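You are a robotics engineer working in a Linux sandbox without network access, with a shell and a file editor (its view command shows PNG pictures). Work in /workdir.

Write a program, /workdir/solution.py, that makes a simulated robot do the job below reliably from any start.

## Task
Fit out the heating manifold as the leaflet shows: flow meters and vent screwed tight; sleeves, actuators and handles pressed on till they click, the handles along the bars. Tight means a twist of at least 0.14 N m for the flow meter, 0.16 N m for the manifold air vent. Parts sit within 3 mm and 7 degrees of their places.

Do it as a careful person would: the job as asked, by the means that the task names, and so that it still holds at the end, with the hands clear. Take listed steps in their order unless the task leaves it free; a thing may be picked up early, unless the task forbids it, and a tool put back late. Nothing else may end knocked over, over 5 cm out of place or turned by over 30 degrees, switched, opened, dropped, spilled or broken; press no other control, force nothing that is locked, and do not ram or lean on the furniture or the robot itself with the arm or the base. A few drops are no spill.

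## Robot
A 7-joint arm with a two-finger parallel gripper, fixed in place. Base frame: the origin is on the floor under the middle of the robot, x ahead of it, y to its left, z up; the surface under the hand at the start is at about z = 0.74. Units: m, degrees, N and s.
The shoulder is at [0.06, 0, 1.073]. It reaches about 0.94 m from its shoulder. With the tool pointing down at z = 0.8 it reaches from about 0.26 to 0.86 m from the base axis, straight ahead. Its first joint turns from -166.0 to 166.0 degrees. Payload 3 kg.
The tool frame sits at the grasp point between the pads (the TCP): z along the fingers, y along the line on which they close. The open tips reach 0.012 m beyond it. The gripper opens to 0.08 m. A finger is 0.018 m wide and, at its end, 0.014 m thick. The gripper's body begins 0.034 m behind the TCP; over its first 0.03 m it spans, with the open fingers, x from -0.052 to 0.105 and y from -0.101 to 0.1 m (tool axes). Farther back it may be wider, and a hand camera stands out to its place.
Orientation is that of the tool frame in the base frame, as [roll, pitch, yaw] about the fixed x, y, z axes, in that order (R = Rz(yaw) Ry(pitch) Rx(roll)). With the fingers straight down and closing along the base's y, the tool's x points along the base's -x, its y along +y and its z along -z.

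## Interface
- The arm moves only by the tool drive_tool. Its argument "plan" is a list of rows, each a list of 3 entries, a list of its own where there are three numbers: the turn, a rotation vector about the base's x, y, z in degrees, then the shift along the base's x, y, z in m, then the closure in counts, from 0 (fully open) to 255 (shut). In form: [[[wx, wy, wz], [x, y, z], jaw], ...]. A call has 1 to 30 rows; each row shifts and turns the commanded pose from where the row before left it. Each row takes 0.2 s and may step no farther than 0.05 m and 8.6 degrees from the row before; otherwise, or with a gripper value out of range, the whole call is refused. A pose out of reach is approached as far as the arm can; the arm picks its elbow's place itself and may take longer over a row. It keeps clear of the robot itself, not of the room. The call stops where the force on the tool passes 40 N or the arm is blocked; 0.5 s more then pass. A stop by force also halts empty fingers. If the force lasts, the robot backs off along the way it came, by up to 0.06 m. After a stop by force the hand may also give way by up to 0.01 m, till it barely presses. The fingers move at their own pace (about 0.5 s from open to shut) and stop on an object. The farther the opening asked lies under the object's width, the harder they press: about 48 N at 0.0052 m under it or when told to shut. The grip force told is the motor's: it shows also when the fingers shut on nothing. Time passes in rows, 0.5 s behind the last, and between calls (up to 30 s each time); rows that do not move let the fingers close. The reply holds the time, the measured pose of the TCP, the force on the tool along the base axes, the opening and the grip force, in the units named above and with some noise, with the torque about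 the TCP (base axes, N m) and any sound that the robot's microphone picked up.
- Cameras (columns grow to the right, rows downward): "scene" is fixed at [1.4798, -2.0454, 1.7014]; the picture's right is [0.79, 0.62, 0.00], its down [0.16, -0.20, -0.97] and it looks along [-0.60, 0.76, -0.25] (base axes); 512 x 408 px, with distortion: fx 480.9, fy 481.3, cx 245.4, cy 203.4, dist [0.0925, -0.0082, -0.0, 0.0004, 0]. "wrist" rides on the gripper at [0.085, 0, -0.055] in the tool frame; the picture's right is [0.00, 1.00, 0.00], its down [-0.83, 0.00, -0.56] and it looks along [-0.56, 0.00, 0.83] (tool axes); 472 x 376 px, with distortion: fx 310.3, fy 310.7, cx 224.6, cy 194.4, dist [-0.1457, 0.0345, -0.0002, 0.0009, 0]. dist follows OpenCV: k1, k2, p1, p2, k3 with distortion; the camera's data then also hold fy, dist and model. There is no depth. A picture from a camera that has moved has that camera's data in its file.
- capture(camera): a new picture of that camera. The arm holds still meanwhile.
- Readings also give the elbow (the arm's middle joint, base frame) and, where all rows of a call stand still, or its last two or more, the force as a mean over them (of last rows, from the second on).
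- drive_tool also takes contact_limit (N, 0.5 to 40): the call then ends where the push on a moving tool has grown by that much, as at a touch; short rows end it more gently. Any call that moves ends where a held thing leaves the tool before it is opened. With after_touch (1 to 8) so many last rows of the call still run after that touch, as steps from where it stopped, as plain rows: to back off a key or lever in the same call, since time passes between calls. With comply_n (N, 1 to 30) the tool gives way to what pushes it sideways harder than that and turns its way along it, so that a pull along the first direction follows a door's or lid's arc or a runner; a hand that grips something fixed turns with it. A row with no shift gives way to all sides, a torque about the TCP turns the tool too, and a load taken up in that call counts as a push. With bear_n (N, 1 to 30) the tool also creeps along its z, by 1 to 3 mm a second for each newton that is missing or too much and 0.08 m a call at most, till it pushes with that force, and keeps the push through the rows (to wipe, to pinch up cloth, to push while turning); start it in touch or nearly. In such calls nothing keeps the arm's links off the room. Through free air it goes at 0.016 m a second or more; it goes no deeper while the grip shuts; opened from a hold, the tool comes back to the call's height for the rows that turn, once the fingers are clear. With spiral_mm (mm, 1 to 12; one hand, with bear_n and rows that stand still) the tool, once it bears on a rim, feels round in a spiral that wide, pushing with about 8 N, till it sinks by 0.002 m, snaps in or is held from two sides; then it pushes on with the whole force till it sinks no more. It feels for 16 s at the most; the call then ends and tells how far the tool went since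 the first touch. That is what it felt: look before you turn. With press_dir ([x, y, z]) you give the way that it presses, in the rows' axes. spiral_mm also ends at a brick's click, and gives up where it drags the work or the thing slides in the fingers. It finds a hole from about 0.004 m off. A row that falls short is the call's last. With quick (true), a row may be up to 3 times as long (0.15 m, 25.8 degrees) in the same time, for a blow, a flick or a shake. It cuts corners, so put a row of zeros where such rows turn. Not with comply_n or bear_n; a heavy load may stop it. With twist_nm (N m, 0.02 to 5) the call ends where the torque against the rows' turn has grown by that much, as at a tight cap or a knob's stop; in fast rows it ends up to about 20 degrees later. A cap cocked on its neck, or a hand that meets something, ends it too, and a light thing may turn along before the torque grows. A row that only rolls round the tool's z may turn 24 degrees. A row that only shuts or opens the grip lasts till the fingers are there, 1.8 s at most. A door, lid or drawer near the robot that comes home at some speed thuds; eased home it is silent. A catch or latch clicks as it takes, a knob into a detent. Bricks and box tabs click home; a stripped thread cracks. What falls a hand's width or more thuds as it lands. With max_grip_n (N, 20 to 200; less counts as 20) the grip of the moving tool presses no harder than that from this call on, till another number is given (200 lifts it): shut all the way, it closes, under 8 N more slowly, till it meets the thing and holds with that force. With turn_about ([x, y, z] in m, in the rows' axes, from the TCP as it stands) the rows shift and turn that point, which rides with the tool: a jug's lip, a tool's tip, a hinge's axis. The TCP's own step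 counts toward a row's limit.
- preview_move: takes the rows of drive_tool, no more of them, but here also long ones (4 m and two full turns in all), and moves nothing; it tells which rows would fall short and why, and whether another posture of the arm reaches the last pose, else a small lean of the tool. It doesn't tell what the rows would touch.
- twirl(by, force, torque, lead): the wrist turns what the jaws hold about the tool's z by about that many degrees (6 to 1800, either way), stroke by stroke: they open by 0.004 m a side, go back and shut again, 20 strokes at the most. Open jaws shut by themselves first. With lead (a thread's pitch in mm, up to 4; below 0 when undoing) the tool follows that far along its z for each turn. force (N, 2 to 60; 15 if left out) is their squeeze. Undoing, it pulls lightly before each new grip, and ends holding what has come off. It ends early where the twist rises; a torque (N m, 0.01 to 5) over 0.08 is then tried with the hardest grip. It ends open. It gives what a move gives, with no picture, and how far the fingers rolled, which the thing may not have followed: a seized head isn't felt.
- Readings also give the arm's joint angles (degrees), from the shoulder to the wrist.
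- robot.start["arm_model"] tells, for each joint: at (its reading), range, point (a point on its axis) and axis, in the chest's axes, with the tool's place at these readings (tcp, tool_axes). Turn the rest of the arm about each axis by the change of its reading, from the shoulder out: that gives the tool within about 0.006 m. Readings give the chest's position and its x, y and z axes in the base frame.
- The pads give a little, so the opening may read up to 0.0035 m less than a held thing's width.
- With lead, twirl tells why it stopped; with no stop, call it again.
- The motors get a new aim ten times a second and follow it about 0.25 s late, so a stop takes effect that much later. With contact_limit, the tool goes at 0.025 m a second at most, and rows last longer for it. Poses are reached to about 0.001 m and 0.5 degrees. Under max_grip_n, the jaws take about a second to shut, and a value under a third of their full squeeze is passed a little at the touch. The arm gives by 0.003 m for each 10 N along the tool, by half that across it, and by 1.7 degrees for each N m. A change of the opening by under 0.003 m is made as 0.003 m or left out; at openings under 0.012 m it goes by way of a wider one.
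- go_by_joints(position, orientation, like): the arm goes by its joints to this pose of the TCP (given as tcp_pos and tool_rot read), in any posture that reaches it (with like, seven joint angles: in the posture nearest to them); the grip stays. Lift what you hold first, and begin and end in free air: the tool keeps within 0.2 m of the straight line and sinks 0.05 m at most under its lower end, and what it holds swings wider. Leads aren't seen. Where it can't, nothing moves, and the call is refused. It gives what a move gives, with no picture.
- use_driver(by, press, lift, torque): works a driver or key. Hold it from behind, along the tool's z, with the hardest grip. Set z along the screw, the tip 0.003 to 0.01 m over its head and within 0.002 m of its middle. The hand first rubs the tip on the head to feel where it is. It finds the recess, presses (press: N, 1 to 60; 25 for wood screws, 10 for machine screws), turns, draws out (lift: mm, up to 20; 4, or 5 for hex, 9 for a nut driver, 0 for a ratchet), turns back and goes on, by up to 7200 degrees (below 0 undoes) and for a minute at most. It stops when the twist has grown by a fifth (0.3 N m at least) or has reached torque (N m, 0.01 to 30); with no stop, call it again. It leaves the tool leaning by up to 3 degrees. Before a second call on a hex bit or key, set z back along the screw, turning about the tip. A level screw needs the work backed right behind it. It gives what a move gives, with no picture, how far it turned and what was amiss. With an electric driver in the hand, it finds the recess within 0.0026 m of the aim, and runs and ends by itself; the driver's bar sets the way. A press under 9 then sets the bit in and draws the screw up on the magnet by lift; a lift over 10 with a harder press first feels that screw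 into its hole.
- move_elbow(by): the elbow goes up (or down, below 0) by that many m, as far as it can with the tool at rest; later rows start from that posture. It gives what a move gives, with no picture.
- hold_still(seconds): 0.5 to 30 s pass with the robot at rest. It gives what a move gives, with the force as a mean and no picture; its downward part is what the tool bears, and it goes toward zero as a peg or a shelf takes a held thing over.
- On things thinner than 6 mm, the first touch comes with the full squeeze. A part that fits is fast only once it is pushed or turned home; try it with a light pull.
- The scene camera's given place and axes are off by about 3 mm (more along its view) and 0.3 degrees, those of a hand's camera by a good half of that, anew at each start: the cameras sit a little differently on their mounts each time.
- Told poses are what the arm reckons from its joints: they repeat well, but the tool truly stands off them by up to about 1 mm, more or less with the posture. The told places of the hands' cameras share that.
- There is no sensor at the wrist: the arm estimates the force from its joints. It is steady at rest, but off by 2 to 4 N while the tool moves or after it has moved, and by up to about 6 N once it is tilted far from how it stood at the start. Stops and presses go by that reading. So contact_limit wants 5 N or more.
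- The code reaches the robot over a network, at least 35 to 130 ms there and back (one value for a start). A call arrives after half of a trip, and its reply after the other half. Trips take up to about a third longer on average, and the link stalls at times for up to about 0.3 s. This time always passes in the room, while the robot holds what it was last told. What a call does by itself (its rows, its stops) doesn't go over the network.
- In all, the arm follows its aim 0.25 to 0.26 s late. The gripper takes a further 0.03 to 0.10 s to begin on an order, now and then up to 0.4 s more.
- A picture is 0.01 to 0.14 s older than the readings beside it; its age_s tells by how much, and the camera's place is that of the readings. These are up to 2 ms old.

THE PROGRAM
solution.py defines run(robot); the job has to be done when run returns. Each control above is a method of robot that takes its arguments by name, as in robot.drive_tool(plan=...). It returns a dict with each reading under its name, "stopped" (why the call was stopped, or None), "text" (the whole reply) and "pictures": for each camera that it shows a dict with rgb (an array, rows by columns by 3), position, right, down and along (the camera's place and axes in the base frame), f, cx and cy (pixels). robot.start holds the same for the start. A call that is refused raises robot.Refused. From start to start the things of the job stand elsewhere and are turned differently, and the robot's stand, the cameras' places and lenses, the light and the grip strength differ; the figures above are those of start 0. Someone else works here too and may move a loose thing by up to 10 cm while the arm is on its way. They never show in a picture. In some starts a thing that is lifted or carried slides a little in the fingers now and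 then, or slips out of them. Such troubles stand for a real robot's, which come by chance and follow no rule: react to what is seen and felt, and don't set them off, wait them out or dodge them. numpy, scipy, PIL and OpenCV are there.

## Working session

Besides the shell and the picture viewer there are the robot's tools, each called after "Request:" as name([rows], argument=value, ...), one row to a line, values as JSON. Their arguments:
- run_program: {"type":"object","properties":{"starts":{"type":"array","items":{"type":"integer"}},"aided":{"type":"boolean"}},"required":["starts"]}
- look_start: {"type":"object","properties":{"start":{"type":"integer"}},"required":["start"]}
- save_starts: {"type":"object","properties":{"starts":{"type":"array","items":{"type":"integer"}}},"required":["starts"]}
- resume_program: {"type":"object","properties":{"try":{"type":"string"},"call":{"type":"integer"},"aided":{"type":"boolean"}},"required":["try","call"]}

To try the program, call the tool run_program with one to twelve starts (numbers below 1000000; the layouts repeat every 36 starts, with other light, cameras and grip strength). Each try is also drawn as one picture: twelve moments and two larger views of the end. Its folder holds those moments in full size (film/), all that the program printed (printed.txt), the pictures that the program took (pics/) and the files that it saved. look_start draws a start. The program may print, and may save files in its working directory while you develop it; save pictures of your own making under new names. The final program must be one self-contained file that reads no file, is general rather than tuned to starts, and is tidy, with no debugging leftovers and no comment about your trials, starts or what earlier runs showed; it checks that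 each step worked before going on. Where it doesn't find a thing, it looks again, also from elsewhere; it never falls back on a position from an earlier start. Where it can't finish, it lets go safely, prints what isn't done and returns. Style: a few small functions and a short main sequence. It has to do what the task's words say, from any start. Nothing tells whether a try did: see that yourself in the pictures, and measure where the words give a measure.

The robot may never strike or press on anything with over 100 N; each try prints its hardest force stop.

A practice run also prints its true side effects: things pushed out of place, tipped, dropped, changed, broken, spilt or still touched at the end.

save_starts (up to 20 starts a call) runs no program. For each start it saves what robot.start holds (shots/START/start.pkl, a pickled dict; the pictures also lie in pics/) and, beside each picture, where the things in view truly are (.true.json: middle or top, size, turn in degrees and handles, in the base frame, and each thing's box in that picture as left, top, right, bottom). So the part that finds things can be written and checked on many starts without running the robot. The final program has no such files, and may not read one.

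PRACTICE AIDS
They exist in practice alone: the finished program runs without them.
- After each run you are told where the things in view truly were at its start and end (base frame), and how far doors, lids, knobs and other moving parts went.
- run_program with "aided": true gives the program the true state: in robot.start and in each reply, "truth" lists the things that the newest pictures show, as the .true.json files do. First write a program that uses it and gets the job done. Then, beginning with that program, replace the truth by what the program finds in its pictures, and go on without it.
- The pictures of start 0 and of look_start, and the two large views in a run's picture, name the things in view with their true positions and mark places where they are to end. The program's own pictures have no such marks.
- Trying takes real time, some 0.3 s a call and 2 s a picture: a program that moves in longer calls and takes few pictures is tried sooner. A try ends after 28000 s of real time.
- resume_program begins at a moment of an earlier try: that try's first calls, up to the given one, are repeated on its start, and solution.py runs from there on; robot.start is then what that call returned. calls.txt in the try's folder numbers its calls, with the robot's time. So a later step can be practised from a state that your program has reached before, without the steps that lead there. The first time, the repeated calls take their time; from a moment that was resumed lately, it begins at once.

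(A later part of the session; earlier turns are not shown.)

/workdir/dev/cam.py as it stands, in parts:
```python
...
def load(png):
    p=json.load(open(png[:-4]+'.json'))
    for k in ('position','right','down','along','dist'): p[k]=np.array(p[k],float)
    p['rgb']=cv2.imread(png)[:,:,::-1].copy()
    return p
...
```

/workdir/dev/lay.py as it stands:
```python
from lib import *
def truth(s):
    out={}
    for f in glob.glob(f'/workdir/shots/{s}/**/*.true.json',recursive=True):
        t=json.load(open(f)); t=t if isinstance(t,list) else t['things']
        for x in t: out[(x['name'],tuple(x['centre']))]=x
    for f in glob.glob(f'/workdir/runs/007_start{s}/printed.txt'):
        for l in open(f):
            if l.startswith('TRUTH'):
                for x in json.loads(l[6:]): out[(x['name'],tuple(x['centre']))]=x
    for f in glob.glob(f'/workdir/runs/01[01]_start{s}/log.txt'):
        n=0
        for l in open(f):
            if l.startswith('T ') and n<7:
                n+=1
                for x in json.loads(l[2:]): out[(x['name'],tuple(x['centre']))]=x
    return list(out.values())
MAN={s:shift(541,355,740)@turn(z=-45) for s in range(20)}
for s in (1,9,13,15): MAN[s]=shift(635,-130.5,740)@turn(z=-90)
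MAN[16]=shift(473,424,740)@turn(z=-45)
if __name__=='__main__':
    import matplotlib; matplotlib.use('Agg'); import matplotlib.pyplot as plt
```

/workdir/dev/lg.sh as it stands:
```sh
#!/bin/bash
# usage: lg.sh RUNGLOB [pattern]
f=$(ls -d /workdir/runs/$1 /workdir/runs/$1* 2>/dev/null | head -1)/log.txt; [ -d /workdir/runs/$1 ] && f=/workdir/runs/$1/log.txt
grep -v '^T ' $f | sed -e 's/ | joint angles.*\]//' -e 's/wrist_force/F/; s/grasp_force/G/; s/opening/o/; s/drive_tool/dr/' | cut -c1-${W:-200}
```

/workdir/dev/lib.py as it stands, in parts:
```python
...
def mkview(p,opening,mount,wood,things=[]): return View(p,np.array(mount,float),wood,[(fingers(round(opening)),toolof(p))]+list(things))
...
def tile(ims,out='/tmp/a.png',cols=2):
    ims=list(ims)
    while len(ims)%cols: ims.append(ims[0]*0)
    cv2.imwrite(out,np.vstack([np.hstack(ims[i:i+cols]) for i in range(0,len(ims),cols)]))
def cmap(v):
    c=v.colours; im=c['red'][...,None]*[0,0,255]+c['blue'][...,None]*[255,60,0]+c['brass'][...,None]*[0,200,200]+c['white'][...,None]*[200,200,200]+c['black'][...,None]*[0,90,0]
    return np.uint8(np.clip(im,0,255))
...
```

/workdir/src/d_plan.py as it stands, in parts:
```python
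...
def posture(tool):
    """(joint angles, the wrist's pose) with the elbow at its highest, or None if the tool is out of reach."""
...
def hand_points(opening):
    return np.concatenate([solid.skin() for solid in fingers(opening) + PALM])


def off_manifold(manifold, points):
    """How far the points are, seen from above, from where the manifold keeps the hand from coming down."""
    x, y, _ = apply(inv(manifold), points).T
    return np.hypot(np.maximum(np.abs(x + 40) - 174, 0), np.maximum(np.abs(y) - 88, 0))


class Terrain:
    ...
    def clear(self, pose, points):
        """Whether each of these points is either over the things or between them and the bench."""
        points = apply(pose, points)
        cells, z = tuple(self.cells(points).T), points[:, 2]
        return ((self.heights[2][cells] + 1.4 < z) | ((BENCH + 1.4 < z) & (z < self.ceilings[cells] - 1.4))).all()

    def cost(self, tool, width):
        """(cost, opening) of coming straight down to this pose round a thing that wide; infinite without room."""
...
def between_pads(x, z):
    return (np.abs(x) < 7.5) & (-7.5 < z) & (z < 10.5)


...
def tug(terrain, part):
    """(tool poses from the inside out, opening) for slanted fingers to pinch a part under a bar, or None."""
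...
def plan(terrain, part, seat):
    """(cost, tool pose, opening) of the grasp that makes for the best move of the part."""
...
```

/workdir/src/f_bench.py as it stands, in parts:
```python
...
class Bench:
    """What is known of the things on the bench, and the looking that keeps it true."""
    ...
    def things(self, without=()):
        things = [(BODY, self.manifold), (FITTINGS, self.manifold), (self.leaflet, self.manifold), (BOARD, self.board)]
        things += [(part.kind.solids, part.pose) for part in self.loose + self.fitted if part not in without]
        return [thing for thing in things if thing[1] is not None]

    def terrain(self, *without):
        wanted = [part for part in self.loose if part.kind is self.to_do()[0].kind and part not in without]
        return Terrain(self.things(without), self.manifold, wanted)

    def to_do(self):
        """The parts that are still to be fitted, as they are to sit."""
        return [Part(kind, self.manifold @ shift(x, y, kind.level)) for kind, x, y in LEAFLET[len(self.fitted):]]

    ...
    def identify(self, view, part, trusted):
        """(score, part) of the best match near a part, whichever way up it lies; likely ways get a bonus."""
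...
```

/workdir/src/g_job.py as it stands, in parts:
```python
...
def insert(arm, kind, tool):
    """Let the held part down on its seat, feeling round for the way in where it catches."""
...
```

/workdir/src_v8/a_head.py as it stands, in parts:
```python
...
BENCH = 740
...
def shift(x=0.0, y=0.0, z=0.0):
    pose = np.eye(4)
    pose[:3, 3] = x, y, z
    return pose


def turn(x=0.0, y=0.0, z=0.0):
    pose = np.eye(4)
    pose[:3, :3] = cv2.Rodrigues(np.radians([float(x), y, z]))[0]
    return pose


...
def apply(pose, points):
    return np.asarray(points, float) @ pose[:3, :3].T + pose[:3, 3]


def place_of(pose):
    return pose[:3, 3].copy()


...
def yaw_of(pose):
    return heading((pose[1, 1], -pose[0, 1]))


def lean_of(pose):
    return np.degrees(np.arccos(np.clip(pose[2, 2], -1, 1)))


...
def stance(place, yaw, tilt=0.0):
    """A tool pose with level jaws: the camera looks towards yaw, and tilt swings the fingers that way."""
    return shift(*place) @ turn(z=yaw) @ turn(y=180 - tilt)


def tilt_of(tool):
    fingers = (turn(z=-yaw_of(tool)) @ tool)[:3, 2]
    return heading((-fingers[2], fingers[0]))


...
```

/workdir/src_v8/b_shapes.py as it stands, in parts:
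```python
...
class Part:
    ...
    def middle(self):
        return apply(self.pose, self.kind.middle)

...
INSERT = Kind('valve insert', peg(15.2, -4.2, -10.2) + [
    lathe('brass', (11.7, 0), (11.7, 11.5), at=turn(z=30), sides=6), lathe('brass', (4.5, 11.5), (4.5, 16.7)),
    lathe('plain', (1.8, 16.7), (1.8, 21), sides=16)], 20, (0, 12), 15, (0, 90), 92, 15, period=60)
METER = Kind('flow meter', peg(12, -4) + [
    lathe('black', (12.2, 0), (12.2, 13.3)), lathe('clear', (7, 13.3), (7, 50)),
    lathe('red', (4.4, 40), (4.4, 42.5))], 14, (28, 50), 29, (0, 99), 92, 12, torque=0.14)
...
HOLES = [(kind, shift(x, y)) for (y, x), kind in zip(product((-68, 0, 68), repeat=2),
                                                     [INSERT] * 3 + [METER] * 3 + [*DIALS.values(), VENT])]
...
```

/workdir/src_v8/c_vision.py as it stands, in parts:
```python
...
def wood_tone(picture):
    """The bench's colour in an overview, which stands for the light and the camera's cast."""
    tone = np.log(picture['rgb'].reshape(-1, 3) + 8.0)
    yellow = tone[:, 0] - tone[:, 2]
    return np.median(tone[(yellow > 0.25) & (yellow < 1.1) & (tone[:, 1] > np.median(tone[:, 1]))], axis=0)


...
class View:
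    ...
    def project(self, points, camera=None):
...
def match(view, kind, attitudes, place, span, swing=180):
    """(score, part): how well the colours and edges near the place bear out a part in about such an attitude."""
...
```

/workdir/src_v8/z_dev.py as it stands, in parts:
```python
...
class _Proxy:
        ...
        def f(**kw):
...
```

```bash
cd /workdir; W=170 dev/lg.sh 032_start27 | grep -v "capture\|go_by" | awk '/# loose/{p=1} p' | grep -v "^# identify" | head -90 | cut -c1-170; W=170 dev/lg.sh 032_start27 | grep -c capture
```

```text
# loose [('blue thermometer', [-361.0, -42.0, 17.0]), ('flow meter', [-379.0, -108.0, 37.0]), ('red thermometer', [-424.0, -24.0, 17.0]), ('air vent', [-297.0, -59.0, 38.
# tug <514.3 286.1 751.7 y-35.4 l90> <505.7 277.6 757.0 y-135.1 l160> -20.00 37
52 dr {'plan': 27} t=520.2 p=[458.6, 231.6, 970.2] r=[-179.8, -20.1, 45.0] F: [0.4, 3.7, 0.6] | o: 0.0371 | G: 0.0
53 dr {'plan': 5} t=523.9 p=[459.5, 231.2, 784.7] r=[-179.8, -20.0, 44.7] F: [1.1, 2.7, 0.0] | o: 0.0371 | G: 0.0
54 dr {'plan': 12, 'contact_limit': 7} t=528.0 p=[506.2, 277.4, 756.6] r=[-179.8, -20.0, 44.7] F: [0.0, 2.7, -1.0] | o: 0.0371 | G: 0.0
55 dr {'plan': 1, 'max_grip_n': 45} t=529.0 p=[506.1, 277.3, 756.5] r=[-179.8, -20.0, 44.7] F: [0.0, 2.6, -0.9] | mean force: [-0.04, 2.63, -0.99] | o: 0.0144 | G: 44.3
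56 dr {'plan': 12, 'contact_limit': 20} t=532.9 p=[457.4, 231.7, 760.7] r=[-178.8, -19.7, 44.4] F: [3.3, 2.5, 9.0] | o: 0.0144 | G: 44.7
57 dr {'plan': 1} t=534.3 p=[457.2, 231.6, 760.4] r=[-178.5, -19.7, 44.4] F: [1.1, 2.3, -0.6] | mean force: [1.12, 2.32, -0.47] | o: 0.0254 | G: 0.1
58 dr {'plan': 1} t=535.1 p=[460.3, 231.1, 766.8] r=[178.1, -20.1, 45.5] F: [1.4, 0.9, -1.2] | o: 0.0254 | G: 0.1
59 dr {'plan': 3} t=536.4 p=[460.1, 231.0, 786.9] r=[178.3, -20.0, 45.5] F: [1.0, 0.7, 1.0] | o: 0.0254 | G: 0.2
60 dr {'plan': 1} t=537.2 p=[460.5, 230.5, 832.2] r=[178.2, -20.0, 45.5] F: [0.1, 0.8, 0.7] | o: 0.0254 | G: 0.0
61 dr {'plan': 17} t=542.1 p=[535.9, 436.0, 969.3] r=[179.7, -10.2, -45.2] F: [0.6, 1.9, -0.6] | o: 0.0796 | G: 0.1
63 dr {'plan': 2} t=545.6 p=[536.2, 435.9, 922.3] r=[-179.9, -10.1, -45.0] F: [2.5, 1.0, 0.3] | o: 0.0796 | G: 0.1
# on seat valve insert 1.04 1.03 1.06
65 dr {'plan': 11} t=549.2 p=[231.4, 625.5, 1065.7] r=[180.0, -33.8, -45.7] F: [2.4, 0.4, 2.8] | o: 0.0796 | G: 0.1
66 dr {'plan': 1} t=550.0 p=[231.4, 625.5, 1065.9] r=[179.9, -34.6, -44.7] F: [2.9, 1.6, 2.7] | o: 0.0796 | G: 0.0
68 dr {'plan': 14} t=564.2 p=[655.1, 243.0, 1068.2] r=[-179.9, -33.9, -45.2] F: [1.6, 0.5, 2.2] | o: 0.0796 | G: 0.0
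69 dr {'plan': 1} t=565.1 p=[654.9, 243.2, 1066.5] r=[-179.8, -34.1, -45.2] F: [1.4, -0.8, 2.0] | o: 0.0796 | G: 0.0
71 dr {'plan': 7} t=584.2 p=[420.8, 292.3, 1067.0] r=[179.8, -34.3, -44.9] F: [1.4, 2.0, 1.8] | o: 0.0796 | G: 0.0
72 dr {'plan': 1} t=585.0 p=[421.3, 293.1, 1065.9] r=[179.8, -34.3, -44.9] F: [1.2, 1.8, 2.1] | o: 0.0796 | G: 0.1
74 dr {'plan': 7} t=590.2 p=[619.9, 462.2, 1067.4] r=[-180.0, -34.1, -45.3] F: [0.4, 1.2, 2.0] | o: 0.0796 | G: 0.1
75 dr {'plan': 1} t=591.1 p=[619.7, 462.2, 1066.2] r=[-179.9, -34.2, -45.2] F: [1.9, 1.8, 0.1] | o: 0.0796 | G: 0.1
# plan red handle 404.03 <565.7 162.7 755.0 y91.9 l170> 10.00 68
77 dr {'plan': 10} t=600.7 p=[566.3, 161.4, 969.8] r=[-179.8, 10.1, -88.0] F: [2.7, 0.8, 1.4] | o: 0.0675 | G: 0.2
78 dr {'plan': 4} t=602.2 p=[565.1, 164.4, 819.4] r=[-180.0, 10.1, -87.9] F: [2.6, 2.7, 0.5] | o: 0.0675 | G: 0.2
# exposure 1
# plan red handle 404.02 <565.4 162.8 755.0 y91.7 l170> 10.00 68
80 dr {'plan': 2} t=606.4 p=[565.9, 162.2, 800.3] r=[179.6, 9.6, -88.5] F: [0.9, 1.7, 0.7] | o: 0.0675 | G: 0.0
81 dr {'plan': 1} t=607.2 p=[565.6, 161.9, 800.1] r=[179.9, 10.0, -88.5] F: [1.5, 1.4, 0.9] | o: 0.0675 | G: 0.0
82 dr {'plan': 1} t=608.1 p=[564.9, 164.4, 800.2] r=[-179.7, 10.4, -87.8] F: [0.5, -0.3, 2.1] | o: 0.0675 | G: 0.0
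83 dr {'plan': 1} t=608.9 p=[565.7, 162.2, 799.8] r=[-179.7, 9.7, -88.4] F: [-1.2, 0.5, 2.3] | o: 0.0675 | G: 0.1
84 dr {'plan': 12, 'contact_limit': 7} t=612.0 p=[565.8, 161.7, 755.6] r=[179.6, 9.6, -88.5] F: [2.1, 1.2, -0.6] | o: 0.0675 | G: 0.0
85 dr {'plan': 1, 'max_grip_n': 45} t=613.5 p=[565.6, 161.9, 755.6] r=[179.9, 9.9, -88.4] F: [0.6, 1.8, -0.4] | mean force: [1.04, 1.35, -0.3] | o: 0.0562 | G: 44.8
86 dr {'plan': 2} t=614.5 p=[565.4, 162.0, 761.1] r=[179.9, 9.9, -88.4] F: [-0.6, 0.9, -1.4] | o: 0.0562 | G: 44.9
87 dr {'plan': 11} t=618.4 p=[471.3, 73.0, 795.5] r=[179.7, 9.7, -45.2] F: [1.5, 1.9, -1.4] | o: 0.0562 | G: 45.2
# held 0.71 <468.8 74.8 780.2 y45.1 l1.3> before 0.60 slid 2.46 lean 1.36 | err [-0.3, 1.0, -0.0] yaw 45.0 tilt 0
89 dr {'plan': 2} t=623.2 p=[470.2, 72.9, 775.4] r=[-179.8, 9.7, -44.8] F: [2.7, 2.2, 0.5] | o: 0.0562 | G: 45.1
90 dr {'plan': 1} t=624.0 p=[471.6, 73.2, 775.7] r=[179.7, 9.6, -45.4] F: [1.1, 1.0, -0.2] | o: 0.0562 | G: 44.8
91 dr {'plan': 1} t=624.9 p=[471.0, 73.2, 775.8] r=[-179.8, 9.7, -44.8] F: [1.3, 1.7, -0.7] | o: 0.0562 | G: 44.7
92 dr {'plan': 6, 'contact_limit': 7} t=627.0 p=[471.1, 73.5, 755.2] r=[-179.9, 9.3, -45.3] F: [-0.8, 2.5, -1.1] | o: 0.0562 | G: 44.5 | stopped in row 6: the force on th
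93 dr {'plan': 1} t=628.1 p=[471.1, 73.5, 755.1] r=[-179.9, 9.3, -45.3] F: [-1.0, 2.8, -0.8] | mean force: [-0.96, 2.77, -0.77] | o: 0.0671 | G: 0.0
94 dr {'plan': 3} t=629.3 p=[470.7, 73.6, 775.6] r=[-179.8, 9.2, -45.3] F: [-0.4, 0.2, 0.7] | o: 0.0671 | G: 0.1
95 dr {'plan': 1} t=630.1 p=[470.8, 73.2, 820.0] r=[180.0, 9.3, -45.4] F: [0.9, 2.4, -1.1] | o: 0.0671 | G: 0.0
# plan valve insert 868.34 <473.9 247.3 755.6 y39.6 l170> 10.00 38
96 dr {'plan': 17} t=635.9 p=[473.9, 247.3, 969.9] r=[179.9, 10.4, -140.3] F: [2.3, 1.0, 1.3] | o: 0.0449 | G: 0.0
98 dr {'plan': 4} t=638.9 p=[474.1, 248.0, 821.2] r=[-179.9, 10.1, -140.6] F: [-1.0, 0.5, 0.3] | o: 0.0449 | G: 0.1
# exposure 1
# plan valve insert 820.59 <472.1 246.6 755.7 y41.2 l180> 0.00 28
100 dr {'plan': 3} t=642.3 p=[471.6, 246.4, 799.9] r=[179.7, -0.1, -139.0] F: [0.4, 0.4, 0.3] | o: 0.0281 | G: 0.3
101 dr {'plan': 1} t=643.1 p=[471.7, 246.1, 801.2] r=[-179.9, 0.0, -138.5] F: [-0.7, 0.0, 0.7] | o: 0.0281 | G: 0.0
102 dr {'plan': 1} t=644.0 p=[472.4, 247.0, 799.8] r=[-179.9, 0.0, -139.1] F: [0.5, 0.7, 2.5] | o: 0.0281 | G: 0.0
103 dr {'plan': 12, 'contact_limit': 7} t=647.0 p=[472.3, 247.2, 756.0] r=[-179.9, 0.0, -138.5] F: [0.4, 2.8, 0.4] | o: 0.0281 | G: 0.1
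104 dr {'plan': 1, 'max_grip_n': 45} t=647.9 p=[472.3, 247.2, 756.0] r=[-179.9, 0.0, -138.5] F: [0.2, 2.7, 0.2] | mean force: [0.27, 2.76, 0.3] | o: 0.0218 | G: 45.3
105 dr {'plan': 2} t=648.9 p=[472.2, 247.2, 761.5] r=[-179.9, 0.0, -138.5] F: [1.5, 3.0, 1.4] | o: 0.0218 | G: 45.2
106 dr {'plan': 16} t=660.3 p=[470.7, 236.4, 804.5] r=[179.9, 0.3, -125.3] F: [-0.4, 1.4, 0.1] | o: 0.0 | G: 35.2 | stopped in row 4: the held thing left the tool; the co
# MISHAP stopped in row 4: the held thing left the tool; the commanded pose is now the measured one
107 dr {'plan': 1} t=661.7 p=[470.9, 236.5, 804.6] r=[179.9, 0.3, -125.3] F: [0.0, 1.0, 0.2] | mean force: [-0.09, 1.02, 0.17] | o: 0.0109 | G: 0.1
108 dr {'plan': 9} t=664.2 p=[470.3, 236.5, 969.9] r=[179.9, 0.3, -125.3] F: [0.4, 2.8, -0.8] | o: 0.0109 | G: 0.1
109 dr {'plan': 12} t=667.9 p=[536.9, 435.3, 970.4] r=[179.9, -9.8, -45.0] F: [-0.1, 2.1, 1.4] | o: 0.08 | G: 0.1
110 dr {'plan': 2} t=669.0 p=[536.4, 435.3, 921.2] r=[-179.9, -10.3, -45.2] F: [0.0, 1.1, 0.6] | o: 0.08 | G: 0.0
# on seat valve insert 1.00 1.05 1.08
112 dr {'plan': 11} t=672.8 p=[231.6, 625.1, 1065.6] r=[-179.9, -33.9, -45.4] F: [0.8, 1.5, 1.9] | o: 0.08 | G: 0.1
114 dr {'plan': 1} t=674.9 p=[231.1, 624.8, 1066.6] r=[179.9, -34.0, -44.8] F: [1.7, 0.1, 2.6] | o: 0.08 | G: 0.0
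116 dr {'plan': 14} t=690.0 p=[655.0, 242.7, 1066.3] r=[179.8, -34.0, -44.7] F: [1.2, 1.1, 0.2] | o: 0.08 | G: 0.0
117 dr {'plan': 1} t=690.9 p=[655.4, 242.7, 1067.0] r=[-180.0, -34.6, -45.4] F: [2.7, -0.7, 0.0] | o: 0.08 | G: 0.1
119 dr {'plan': 7} t=711.3 p=[420.3, 292.6, 1067.2] r=[-179.6, -34.3, -45.5] F: [0.6, 0.7, 2.1] | o: 0.08 | G: 0.0
120 dr {'plan': 1} t=712.2 p=[421.9, 293.1, 1066.4] r=[-179.9, -33.7, -44.9] F: [1.1, 1.3, 1.3] | o: 0.08 | G: 0.1
122 dr {'plan': 1} t=714.6 p=[421.8, 292.9, 1066.3] r=[-180.0, -33.9, -45.0] F: [0.4, 1.1, 1.5] | mean force: [0.43, 1.13, 1.51] | o: 0.08 | G: 0.0
123 dr {'plan': 1} t=715.5 p=[421.8, 292.9, 1066.3] r=[-180.0, -33.9, -45.0] F: [0.5, 1.1, 1.5] | mean force: [0.43, 1.11, 1.51] | o: 0.08 | G: 0.1
28
```

View /workdir/runs/032_start27/film.png

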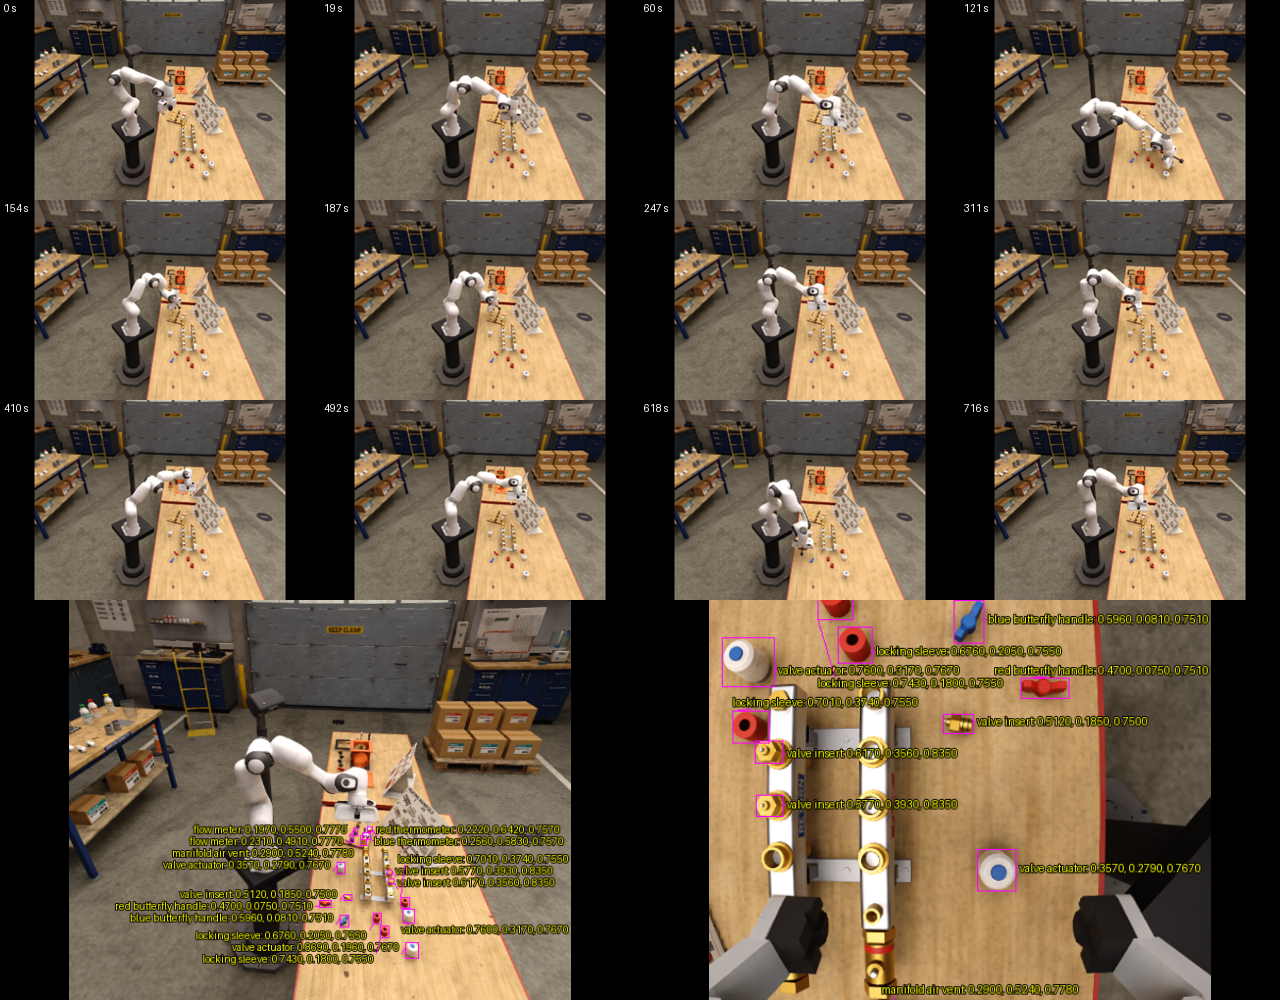

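```bash
cd /workdir/dev; grep "identify flow meter" ../runs/031_start21/log.txt | tail -12 | cut -c1-170; grep "^T " ../runs/031_start21/log.txt | tail -30 | python3 -c "
import sys,json
for l in sys.stdin:
    for t in json.loads(l[2:]):
        if t['name']=='flow meter' and t['tilt']>30: print(t['centre'],t['yaw'],t['tilt'])" | sort | uniq -c; (timeout 500 python3 tplan.py 0 4 9 > /tmp/p1.txt &  timeout 500 python3 tplan.py 11 16 > /tmp/p2.txt; wait); cat /tmp/p1.txt /tmp/p2.txt
```

```text
# identify flow meter 0:0.00 99:0.00 0:0.00 <267.6 466.4 758.0 y-21.0 l0.0> | err [-137.4, 63.4, 26.0] yaw 175.0 tilt 99
# identify flow meter 0:0.00 99:0.00 0:0.00 <331.1 442.0 758.0 y-21.0 l0.0> | err [-73.9, 39.0, 26.0] yaw 175.0 tilt 99
# identify flow meter 0:0.69 98:-0.16 0:0.66 <205.1 498.3 758.0 y-15.1 l0.0> | err [-199.9, 95.3, 26.0] yaw 175.0 tilt 99
# identify flow meter 0:0.60 99:-0.20 0:0.61 <266.7 476.0 758.0 y-6.3 l0.0> | err [-138.3, 73.0, 26.0] yaw 175.0 tilt 99
# identify flow meter 0:0.63 98:0.49 0:0.60 <347.3 445.5 758.0 y-32.7 l0.0> | err [-57.7, 42.5, 26.0] yaw 175.0 tilt 99
# identify flow meter 0:1.57 98:0.93 <390.5 418.3 752.0 y-0.2 l0.0> | err [-14.5, 15.3, 20.0] yaw 175.0 tilt 99
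# identify flow meter 0:0.74 99:1.07 <396.7 419.2 754.7 y101.5 l99> | err [-26.7, 12.5, 0.8] yaw 175.0 tilt 99
# identify flow meter 0:0.99 98:1.13 <401.3 421.8 754.7 y-169.4 l99> | err [-0.2, 0.3, 0.8] yaw 175.0 tilt 99
# identify flow meter 0:0.14 98:0.50 <177.5 236.5 754.7 y-85.0 l99> | err [-208.8, 17.1, 0.8] yaw -52.0 tilt 99
# identify flow meter 0:0.91 99:1.61 98:1.61 <417.7 233.5 754.7 y135.9 l99> | err [-0.3, -1.0, 0.8] yaw -52.0 tilt 99
# identify flow meter 0:0.77 98:1.59 98:1.59 <393.6 235.0 754.7 y-131.5 l99> | err [-0.4, -0.4, 0.8] yaw 36.0 tilt 99
# identify flow meter 0:1.72 98:0.83 0:1.73 <411.2 223.7 752.0 y-141.0 l0.0> | err [0.2, 0.7, 0.0] yaw -80.0 tilt 0
     30 [0.405, 0.403, 0.751] 175.0 99
0 *act(-35>-35 l0):118 ins ins ins met met met ven sle sle sle act act act(-10>-10 l0):84 the the han han(-10>-10 l0):92 71s
4 *han(20>20 l0):127 ins ins ins met met met ven sle sle sle act act(-10>-10 l0):80 act(-10>-10 l0):91 the the han han 47s
9 *act(-30>-30 l0):116 *han:66 ins ins ins met met met ven sle sle sle(-10>-10 l0):110[out4] act act act(-10>-10 l0):79 the the - han 69s
11 *act(-35>-35 l0):119 ins ins ins met met met ven sle sle sle:65 act act act(-10>-10 l0):100 the the han han 92s
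16 ins ins:74 ins:73 met met met ven sle sle sle act act(-10>-10 l0):77 act(-10>-10 l0):83 the the han *han han 39s
```

```bash
cd /workdir/dev; cat > /tmp/t1.py <<'EOF'
import sys; sys.path.insert(0,'/workdir/dev')
from tplan import *
j=Bench(None); j.manifold=shift(540.7,356.8,740)@turn(z=-44.9); j.board=shift(270.6,475.4,758)@turn(z=-21)
for k in range(4): j.fitted.append(j.to_do()[0])
j.loose=[Part(k,j.board@h) for k,h in HOLES[6:]]
p=Part(METER,shift(401.3,421.8,754.7)@turn(z=10.6)@turn(x=99)); j.loose.append(p)
print(apply(inv(j.manifold),p.middle), apply(inv(j.manifold),[apply(j.board,(x,y,0)) for x in (-100,100) for y in (-100,100)]).round())
t0=time.time(); print(plan(j.terrain(*j.loose),p,None)[0],time.time()-t0)
t0=time.time(); w=tug(j.terrain(p),p); print(w and (w[1],tilt_of(w[0][0]),yaw_of(w[0][0]),place_of(w[0][0])),time.time()-t0)
j.board=None; j.loose=[p]
t0=time.time(); w=tug(j.terrain(p),p); print(w and (w[1],tilt_of(w[0][0]),yaw_of(w[0][0]),place_of(w[0][0])),time.time()-t0)
EOF
python3 /tmp/t1.py
```

```text
[-129.16  -62.99   11.73] [[-326. -239.   18.]
 [-407.  -56.   18.]
 [-143. -158.   18.]
 [-224.   25.   18.]]
inf 2.6150972843170166
None 2.8255183696746826
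None 2.275686264038086
```

```bash
cd /workdir/dev; cat slips.py; for r in 024 025 029 030 031; do python3 slips.py $r 2>&1 | cut -c1-200; done
```

```text
from lay import *
import re
for d in sorted(glob.glob('/workdir/runs/'+sys.argv[1]+'*')):
    try: L=open(d+'/log.txt').read().split('\n')
    except: continue
    m=[re.match(r'# measured <(\S+) (\S+) (\S+) y(\S+)',l) for l in L if l.startswith('# measured')]
    if not m: continue
    M=shift(*map(float,m[0].groups()[:3]))@turn(z=float(m[0].group(4))); grip=None; name=''
    P=lambda l: np.array(eval(re.search(r' p=(\[.*?\])',l).group(1)))
    for i,l in enumerate(L):
        if l.startswith('# plan'): name=re.match(r'# plan ([a-z ]+)',l).group(1).strip()
        if 'max_grip_n' in l: grip=P(l)
        if 'left the tool' in l and l[0]!='#' and ' p=' in l and grip is not None:
            p=P(l); end=None
            for l2 in L[i:]:
                if l2.startswith('# identify '+name):
                    m=re.search(r'<(\S+) (\S+) (\S+) y\S+ l(\S+)>',l2); sc=max(map(float,re.findall(r':(-?[\d.]+)',l2)))
                    if sc>1.35 and (float(m.group(4))>20 or np.hypot(float(m.group(1))-p[0],float(m.group(2))-p[1])<60): end=np.array([float(m.group(k)) for k in (1,2,3)]),m.group(4); break
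                if 'max_grip_n' in l2 and l2 is not l: break
            f=lambda p: apply(inv(M),p)[:2].round().astype(int).tolist()
            print(d[-12:],name,'from',f(grip),'slip',f(p),'up %.0f'%(p[2]-grip[2]),'moved %.0f'%norm((p-grip)[:2]),'end',end and (f(end[0]),end[1],round(norm((end[0]-p)[:2]))), re.findall('heard: [a-z, ]*',l))
/030_start20 valve insert from [-402, -74] slip [-377, -14] up 87 moved 64 end ([-373, -20], '90', 7) []
/030_start26 valve insert from [-266, -163] slip [-56, -69] up 112 moved 230 end ([-51, -124], '0.0', 56) ['heard: thud ']
/030_start26 sleeve from [234, 106] slip [0, -140] up 152 moved 339 end None ['heard: thud ']
/030_start27 valve insert from [-398, -173] slip [-110, -192] up 74 moved 289 end ([-168, -143], '90', 76) []
/030_start27 valve insert from [88, -232] slip [-7, -155] up 70 moved 121 end None []
/031_start21 flow meter from [-274, -107] slip [0, -64] up 114 moved 277 end ([2, -174], '99', 110) ['heard: thud ']
/031_start21 flow meter from [-213, -78] slip [-227, -98] up 88 moved 25 end ([0, -174], '99', 239) []
```

```bash
cd /workdir/dev; cat > /tmp/t2.py <<'EOF'
import sys; sys.path.insert(0,'/workdir/dev')
from tplan import *
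from collections import Counter
def tug2(terrain, part, ZS=(17,20), TL=(-45, -35, -30, -25, -20, 30), mind=4, why=None):
    kind, ways = part.kind, []
    skin = apply(part.pose, np.concatenate([solid.skin(3) for solid in kind.solids]))
    axis = apply(part.pose, [(0, 0, z) for z in np.arange(kind.corners[:, 2].min(), kind.corners[:, 2].max())])
    for yaw, tilt, out, z in product(range(0, 360, 10), TL, range(-9, 40, 3), ZS):
        frame = shift(*part.middle[:2], BENCH) @ turn(z=terrain.along + yaw)
        x, y, _ = apply(inv(frame), skin).T
        passed = np.r_[y[x > out - 15], y[x.argmax()]]
        inside = frame @ stance((out, (passed.min() + passed.max()) / 2, z), 180 * (tilt > 0), tilt)
        depth = between_pads(*apply(inv(inside), axis).T[::2]).sum()
        if depth > mind and apply(inv(inside), skin)[:, 2].min() > -31:
            ways += [(np.ptp(passed) - 3 * min(depth, 14) - play + abs(out) / 4, round(np.ptp(passed) + play),
                      inside, frame[:2, 0],yaw,tilt,z) for play in (16, 8)]
    for _, opening, inside, outward,yaw,tilt,z in sorted(ways, key=lambda way: way[0]):
        if opening>80 or not terrain.clear(inside,hand_points(opening)): why['in']+=1; continue
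        if not posture(inside): why['post',tilt]+=1; continue
        poses = [shift(*outward * back, min(back, 12)) @ inside for back in range(0, 67, 6)]
        if not all(terrain.clear(tool, hand_points(opening)) for tool in poses): why['path']+=1; continue
        if terrain.cost(poses[-1], opening - 8)[0] < np.inf: return yaw,tilt,z,opening
        why['end']+=1
    return None
if __name__=='__main__':
  j=Bench(None); j.manifold=shift(540.7,356.8,740)@turn(z=-44.9); j.board=shift(270.6,475.4,758)@turn(z=-21)
  for k in range(4): j.fitted.append(j.to_do()[0])
  j.loose=[Part(k,j.board@h) for k,h in HOLES[6:]]
  p=Part(METER,shift(401.3,421.8,754.7)@turn(z=10.6)@turn(x=99)); j.loose.append(p)
  for ZS in ((17,),(17,20.5),(17,19,21,23)):
    why=Counter(); print(tug2(j.terrain(p),p,ZS,mind=2,why=why),dict(why))
  j.board=None; j.loose=[p]
  for ZS in ((17,),(17,20.5),(17,19,21,23)):
    why=Counter(); print(tug2(j.terrain(p),p,ZS,mind=2,why=why),dict(why))
EOF
python3 /tmp/t2.py
```

```text
None {'in': 5054}
None {'in': 9534}
None {'in': 17466}
None {'in': 5054}
None {'in': 9534}
None {'in': 17466}
```

```bash
cd /workdir; W=150 dev/lg.sh 032_start27 | awk '/# loose/{exit} /capture|identify valve/' | grep -v "0:-\?0\.[0-9]* 90:-\?0\.[0-9]*" | cut -c1-150 | tail -22; awk 'length>120 && !/#DEV/ {print FILENAME": "FNR": "length}' src/[a-y]*.py; ls runs/032_start27/pics | tail -60 | grep png | head -30 | tr '\n' ' '
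```

```text
19 capture
# identify valve insert 0:0.46 89:0.39 0:0.45 <107.6 578.3 758.0 y-60.8 l0.0>
# identify valve insert 0:0.36 89:0.28 0:0.37 <139.6 520.7 758.0 y-35.8 l0.0>
# identify valve insert 0:0.31 89:0.24 0:0.29 <176.7 458.1 758.0 y-51.8 l0.0>
22 capture
25 capture
# identify valve insert 0:1.05 90:0.88 <509.2 279.5 755.2 y2.2 l0.0> | err [-6.8, -9.5, 8.1] yaw -33.0 tilt 90
28 capture
31 capture
35 capture
38 capture
# identify valve insert 0:0.22 89:0.18 0:0.22 <109.8 574.0 758.0 y-68.9 l0.0> | err [-406.2, 285.0, 10.9] yaw -33.0 tilt 90
# identify valve insert 0:1.17 90:1.08 <506.2 285.8 755.2 y32.9 l0.0> | err [-9.8, -3.2, 8.1] yaw -33.0 tilt 90
42 capture
# identify valve insert 0:0.28 89:0.24 0:0.27 <173.1 456.5 758.0 y-48.2 l0.0> | err [-403.9, 63.5, -74.1] yaw 75.0 tilt 0
45 capture
48 capture
# identify valve insert 0:1.01 90:1.27 <511.5 287.2 751.7 y-62.3 l90> | err [-2.3, 0.0, 1.7] yaw -33.0 tilt 90
# identify valve insert 0:0.53 89:0.68 <319.8 503.7 751.7 y10.1 l90> | err [-198.6, 213.1, 1.7] yaw -33.0 tilt 90
# identify valve insert 0:0.54 89:0.46 <270.2 469.2 755.2 y15.5 l0.0> | err [-245.8, 180.2, 8.1] yaw -33.0 tilt 90
51 capture
# identify valve insert 0:1.07 90:1.37 <514.3 286.1 751.7 y-35.4 l90> | err [-0.0, -0.5, 1.7] yaw -33.0 tilt 90
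src/d_plan.py: 76: 123
179_wrist.png 184_wrist.png 187_wrist.png 190_wrist.png 193_wrist.png 196_wrist.png 200_wrist.png 203_wrist.png 207_wrist.png 210_wrist.png 214_wrist.png 217_wrist.png 222_wrist.png 225_wrist.png 228_wrist.png 231_wrist.png 245_wrist.png 249_wrist.png 252_wrist.png 256_wrist.png 259_wrist.png 262_wrist.png 272_wrist.png 283_wrist.png 296_wrist.png 300_wrist.png 303_wrist.png 307_wrist.png 
```

```bash
cd /workdir/runs/032_start27; ls pics/*.png | head -30 | xargs -n1 basename | tr '\n' ' '; grep -n capture calls.txt | tail -32 | head -20 | cut -c1-60 | tr '\n' ';'; python3 -c "
import cv2,numpy as np,glob
fs=sorted(glob.glob('pics/*_wrist.png')); print(len(fs))
fs=fs[-28:][:18]; print([f[5:8] for f in fs])
ims=[cv2.imread(f) for f in fs[12:18]]
cv2.imwrite('/tmp/a.png',np.vstack([np.hstack(ims[:3]),np.hstack(ims[3:])]))"
```

```text
179_wrist.png 184_wrist.png 187_wrist.png 190_wrist.png 193_wrist.png 196_wrist.png 200_wrist.png 203_wrist.png 207_wrist.png 210_wrist.png 214_wrist.png 217_wrist.png 222_wrist.png 225_wrist.png 228_wrist.png 231_wrist.png 245_wrist.png 249_wrist.png 252_wrist.png 256_wrist.png 259_wrist.png 262_wrist.png 272_wrist.png 283_wrist.png 296_wrist.png 300_wrist.png 303_wrist.png 307_wrist.png 120:120 312.8 s capture;129:129 365.2 s capture;137:137 379.8 s capture;141:141 387.4 s capture;151:151 405.7 s capture;155:155 412.3 s capture;158:158 415.4 s capture;161:161 418.6 s capture;164:164 422.4 s capture;167:167 427.1 s capture;170:170 445.5 s capture;173:173 461.8 s capture;176:176 467.7 s capture;179:179 472.0 s capture;183:183 478.5 s capture;186:186 484.0 s capture;190:190 492.3 s capture;193:193 498.4 s capture;196:196 502.4 s capture;199:199 508.5 s capture;28
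['179', '184', '187', '190', '193', '196', '200', '203', '207', '210', '214', '217', '222', '225', '228', '231', '245', '249']
```

View /tmp/a.png

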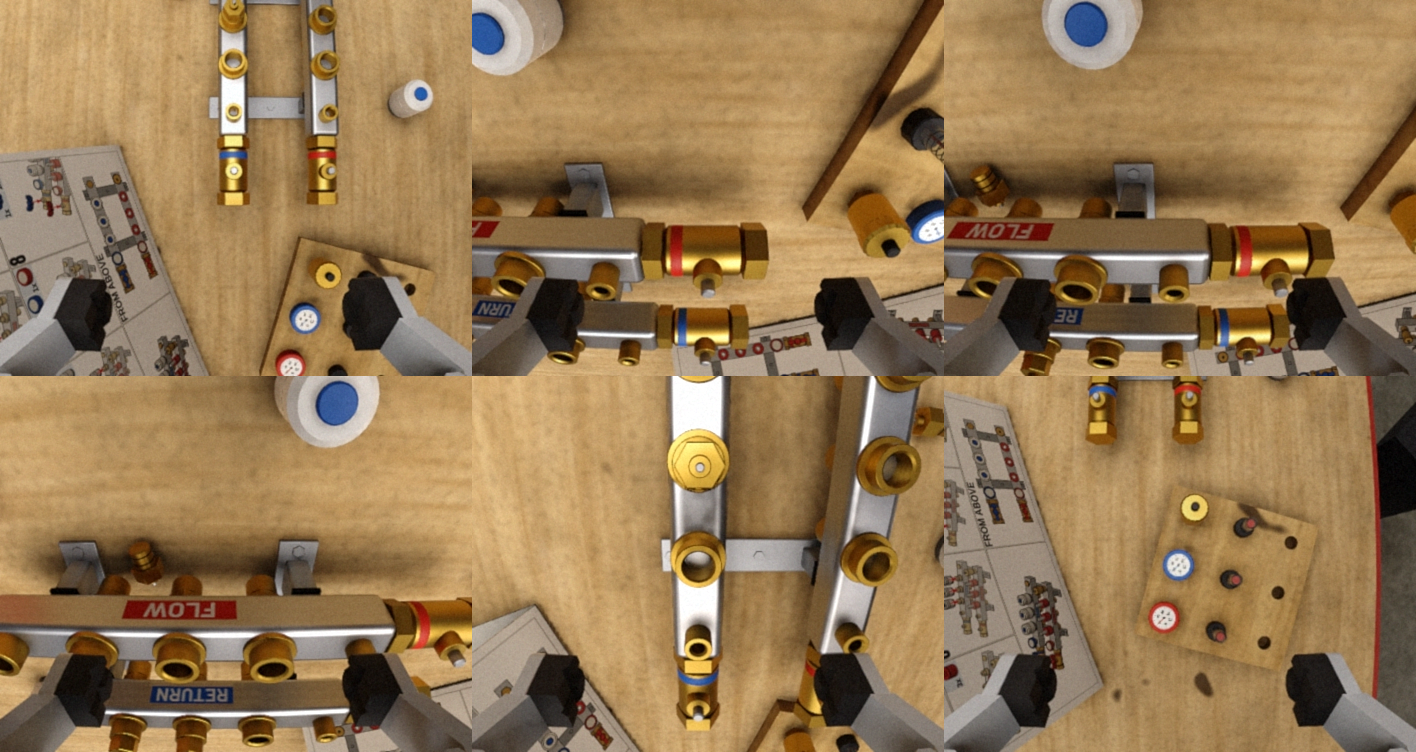

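```bash
cd /workdir/dev; cat cam.py | head -20; cat > /tmp/t3.py <<'EOF'
import sys; sys.path.insert(0,'/workdir/dev')
from tplan import *
d='/workdir/runs/032_start27/pics/'
j=Bench(None); j.manifold=shift(541.4,356.6,740)@turn(z=-45.1); mount=[-0.59, 0.56, 2.14, -0.03, 0.08, 0.17]
for k in range(2): j.fitted.append(j.to_do()[0])
wood=wood_tone(load(d+'179_wrist.png'))
a=turn(z=-35.4)@turn(x=90); p=Part(INSERT,shift(514.3,286.1,751.7)@a); print(p.middle)
ims=[]
for n in (225,228,231,196):
  try:
    v=mkview(load(d+'%d_wrist.png'%n),80,mount,wood,j.things())
    s,q=j.identify(v,p,True); print(n,s,q.scores,lean_of(q.pose),q.middle)
    c=np.round(v.project([p.middle])[0]).astype(int); c=np.clip(c,55,[416,320])
    cm=cv2.resize(cmap(v)[c[1]-55:c[1]+55,c[0]-55:c[0]+55],None,fx=3,fy=3); im=cv2.resize(v.lens['rgb'][c[1]-55:c[1]+55,c[0]-55:c[0]+55,::-1],None,fx=3,fy=3)
    ims+=[np.vstack([im,cm])]
  except Exception as e: print(n,e)
tile(ims,cols=4)
EOF
python3 /tmp/t3.py
```

```text
import numpy as np, cv2, json, pickle
def load(png):
    p=json.load(open(png[:-4]+'.json'))
    for k in ('position','right','down','along','dist'): p[k]=np.array(p[k],float)
    p['rgb']=cv2.imread(png)[:,:,::-1].copy()
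    return p
def K(p): return np.array([[p['f'],0,p['cx']],[0,p['fy'],p['cy']],[0,0,1.]])
def Rm(p): return np.array([p['right'],p['down'],p['along']])
def rays(p,uv):
    uv=np.asarray(uv,float).reshape(-1,1,2)
    n=cv2.undistortPointsIter(uv,K(p),p['dist'],None,None,(3,50,1e-9)).reshape(-1,2)
    return np.c_[n,np.ones(len(n))]@Rm(p)
def onz(p,uv,z):
    d=rays(p,uv); t=(z-p['position'][2])/d[:,2]
    return p['position']+d*t[:,None]
def proj(p,X):
    X=np.asarray(X,float); q=(X-p['position'])@Rm(p).T
    x=q[...,0]/q[...,2]; y=q[...,1]/q[...,2]; r=x*x+y*y; k1,k2,p1,p2,k3=p['dist']
    s=1+k1*r+k2*r*r+k3*r**3
    return np.stack([p['f']*(x*s+2*p1*x*y+p2*(r+2*x*x))+p['cx'],p['fy']*(y*s+p1*(r+2*y*y)+2*p2*x*y)+p['cy']],-1)
[512.62 283.74 751.7 ]
225 0.15 (np.float32(-3.5527136e-17), 0) 90.0 [521.62 280.74 751.7 ]
228 1.3338744395272326 (np.float32(0.6947735), np.float64(0.24455047216496825)) 90.00011290189177 [512.19 282.65 751.7 ]
231 1.3799137204638803 (np.float32(0.78050244), np.float64(0.29970564095932656)) 90.00074486471988 [516.06 288.57 751.7 ]
196 0.15 (np.float32(0.0), 0) 90.0 [509.62 274.74 751.7 ]
```

View /tmp/a.png

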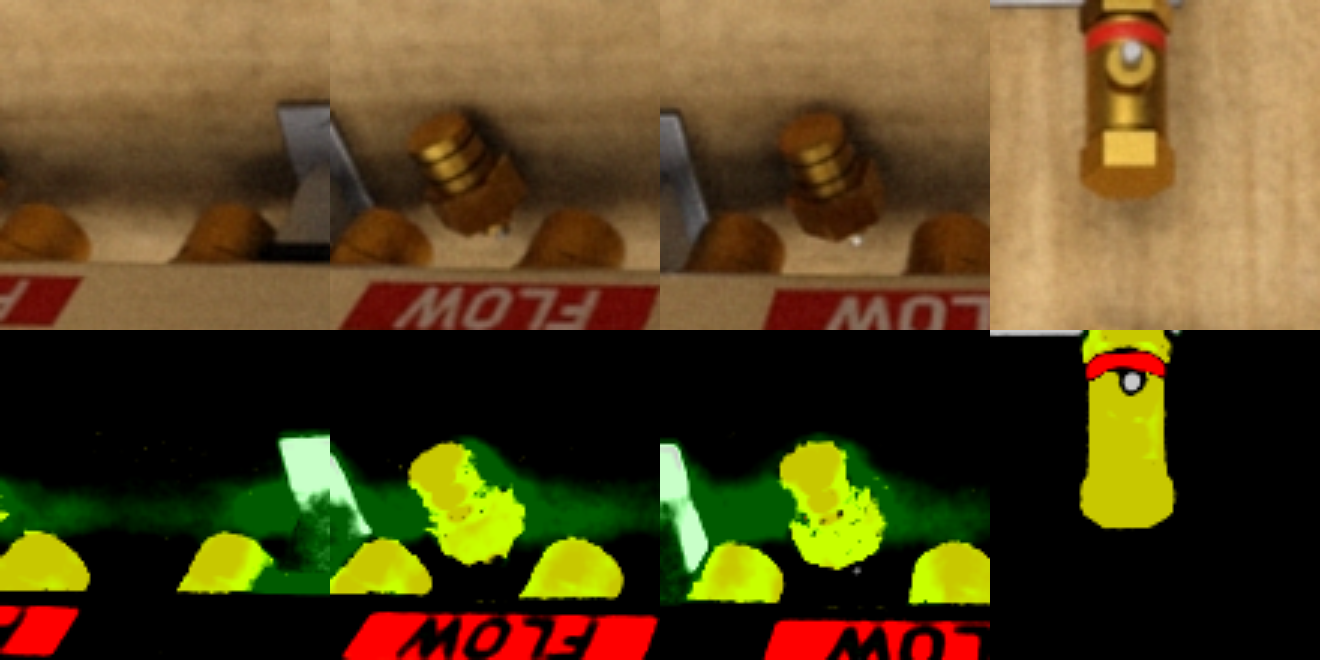

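```bash
cd /workdir/dev; cat > /tmp/t4.py <<'EOF'
import sys; sys.path.insert(0,'/workdir/dev')
from lib import *
import re
from collections import defaultdict
out=defaultdict(list)
for d in sorted(glob.glob('/workdir/runs/0[123]*')):
    try: L=open(d+'/log.txt').read().split('\n')
    except: continue
    m=[re.match(r'# measured <(\S+) (\S+) (\S+) y(\S+)',l) for l in L if l.startswith('# measured')]
    if not m or int(d[14:17])<16: continue
    M=shift(*map(float,m[0].groups()[:3]))@turn(z=float(m[0].group(4)))
    for l in L:
        m=re.match(r'# identify ([a-z ]+) (.*?) <(\S+) (\S+) (\S+) y\S+ l(\S+)>( \| err (\[.*?\]))?',l)
        if not m or not m.group(7): continue
        p=np.array([float(m.group(k)) for k in (3,4,5)]); sc=max(map(float,re.findall(r':(-?[\d.]+)',m.group(2)))); e=norm(eval(m.group(8)))
        if p[2]<757.5 or float(m.group(6))>20:
          if p[2]<765 and off_manifold(M,p)<25: out[m.group(1),e<30].append(round(sc,2))
for k in sorted(out): print(k,len(out[k]),sorted(out[k])[::-1][:12] if not k[1] else sorted(out[k])[::max(1,len(out[k])//12)])
EOF
python3 /tmp/t4.py
```

```text
('actuator', np.False_) 68 [1.51, 1.44, 1.44, 1.39, 1.2, 1.18, 1.11, 1.1, 1.06, 1.05, 1.04, 1.04]
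('actuator', np.True_) 2 [2.27, 2.4]
('blue handle', np.False_) 1 [1.17]
('flow meter', np.False_) 6 [0.88, 0.84, 0.74, 0.71, 0.67, 0.65]
('flow meter', np.True_) 8 [0.55, 0.79, 0.8, 0.8, 0.91, 1.07, 1.13, 1.57]
('red handle', np.False_) 9 [0.89, 0.86, 0.83, 0.81, 0.81, 0.79, 0.76, 0.76, 0.72]
('sleeve', np.False_) 3 [0.77, 0.53, 0.42]
('sleeve', np.True_) 21 [1.88, 1.89, 1.96, 2.0, 2.03, 2.03, 2.09, 2.11, 2.12, 2.13, 2.13, 2.14, 2.16, 2.17, 2.3, 2.34, 2.36, 2.4, 2.45, 2.46, 2.49]
('valve insert', np.True_) 23 [0.75, 0.84, 0.87, 0.88, 0.92, 0.93, 0.95, 0.96, 1.01, 1.02, 1.03, 1.05, 1.09, 1.09, 1.09, 1.09, 1.11, 1.15, 1.24, 1.25, 1.3, 1.38, 1.88]
```

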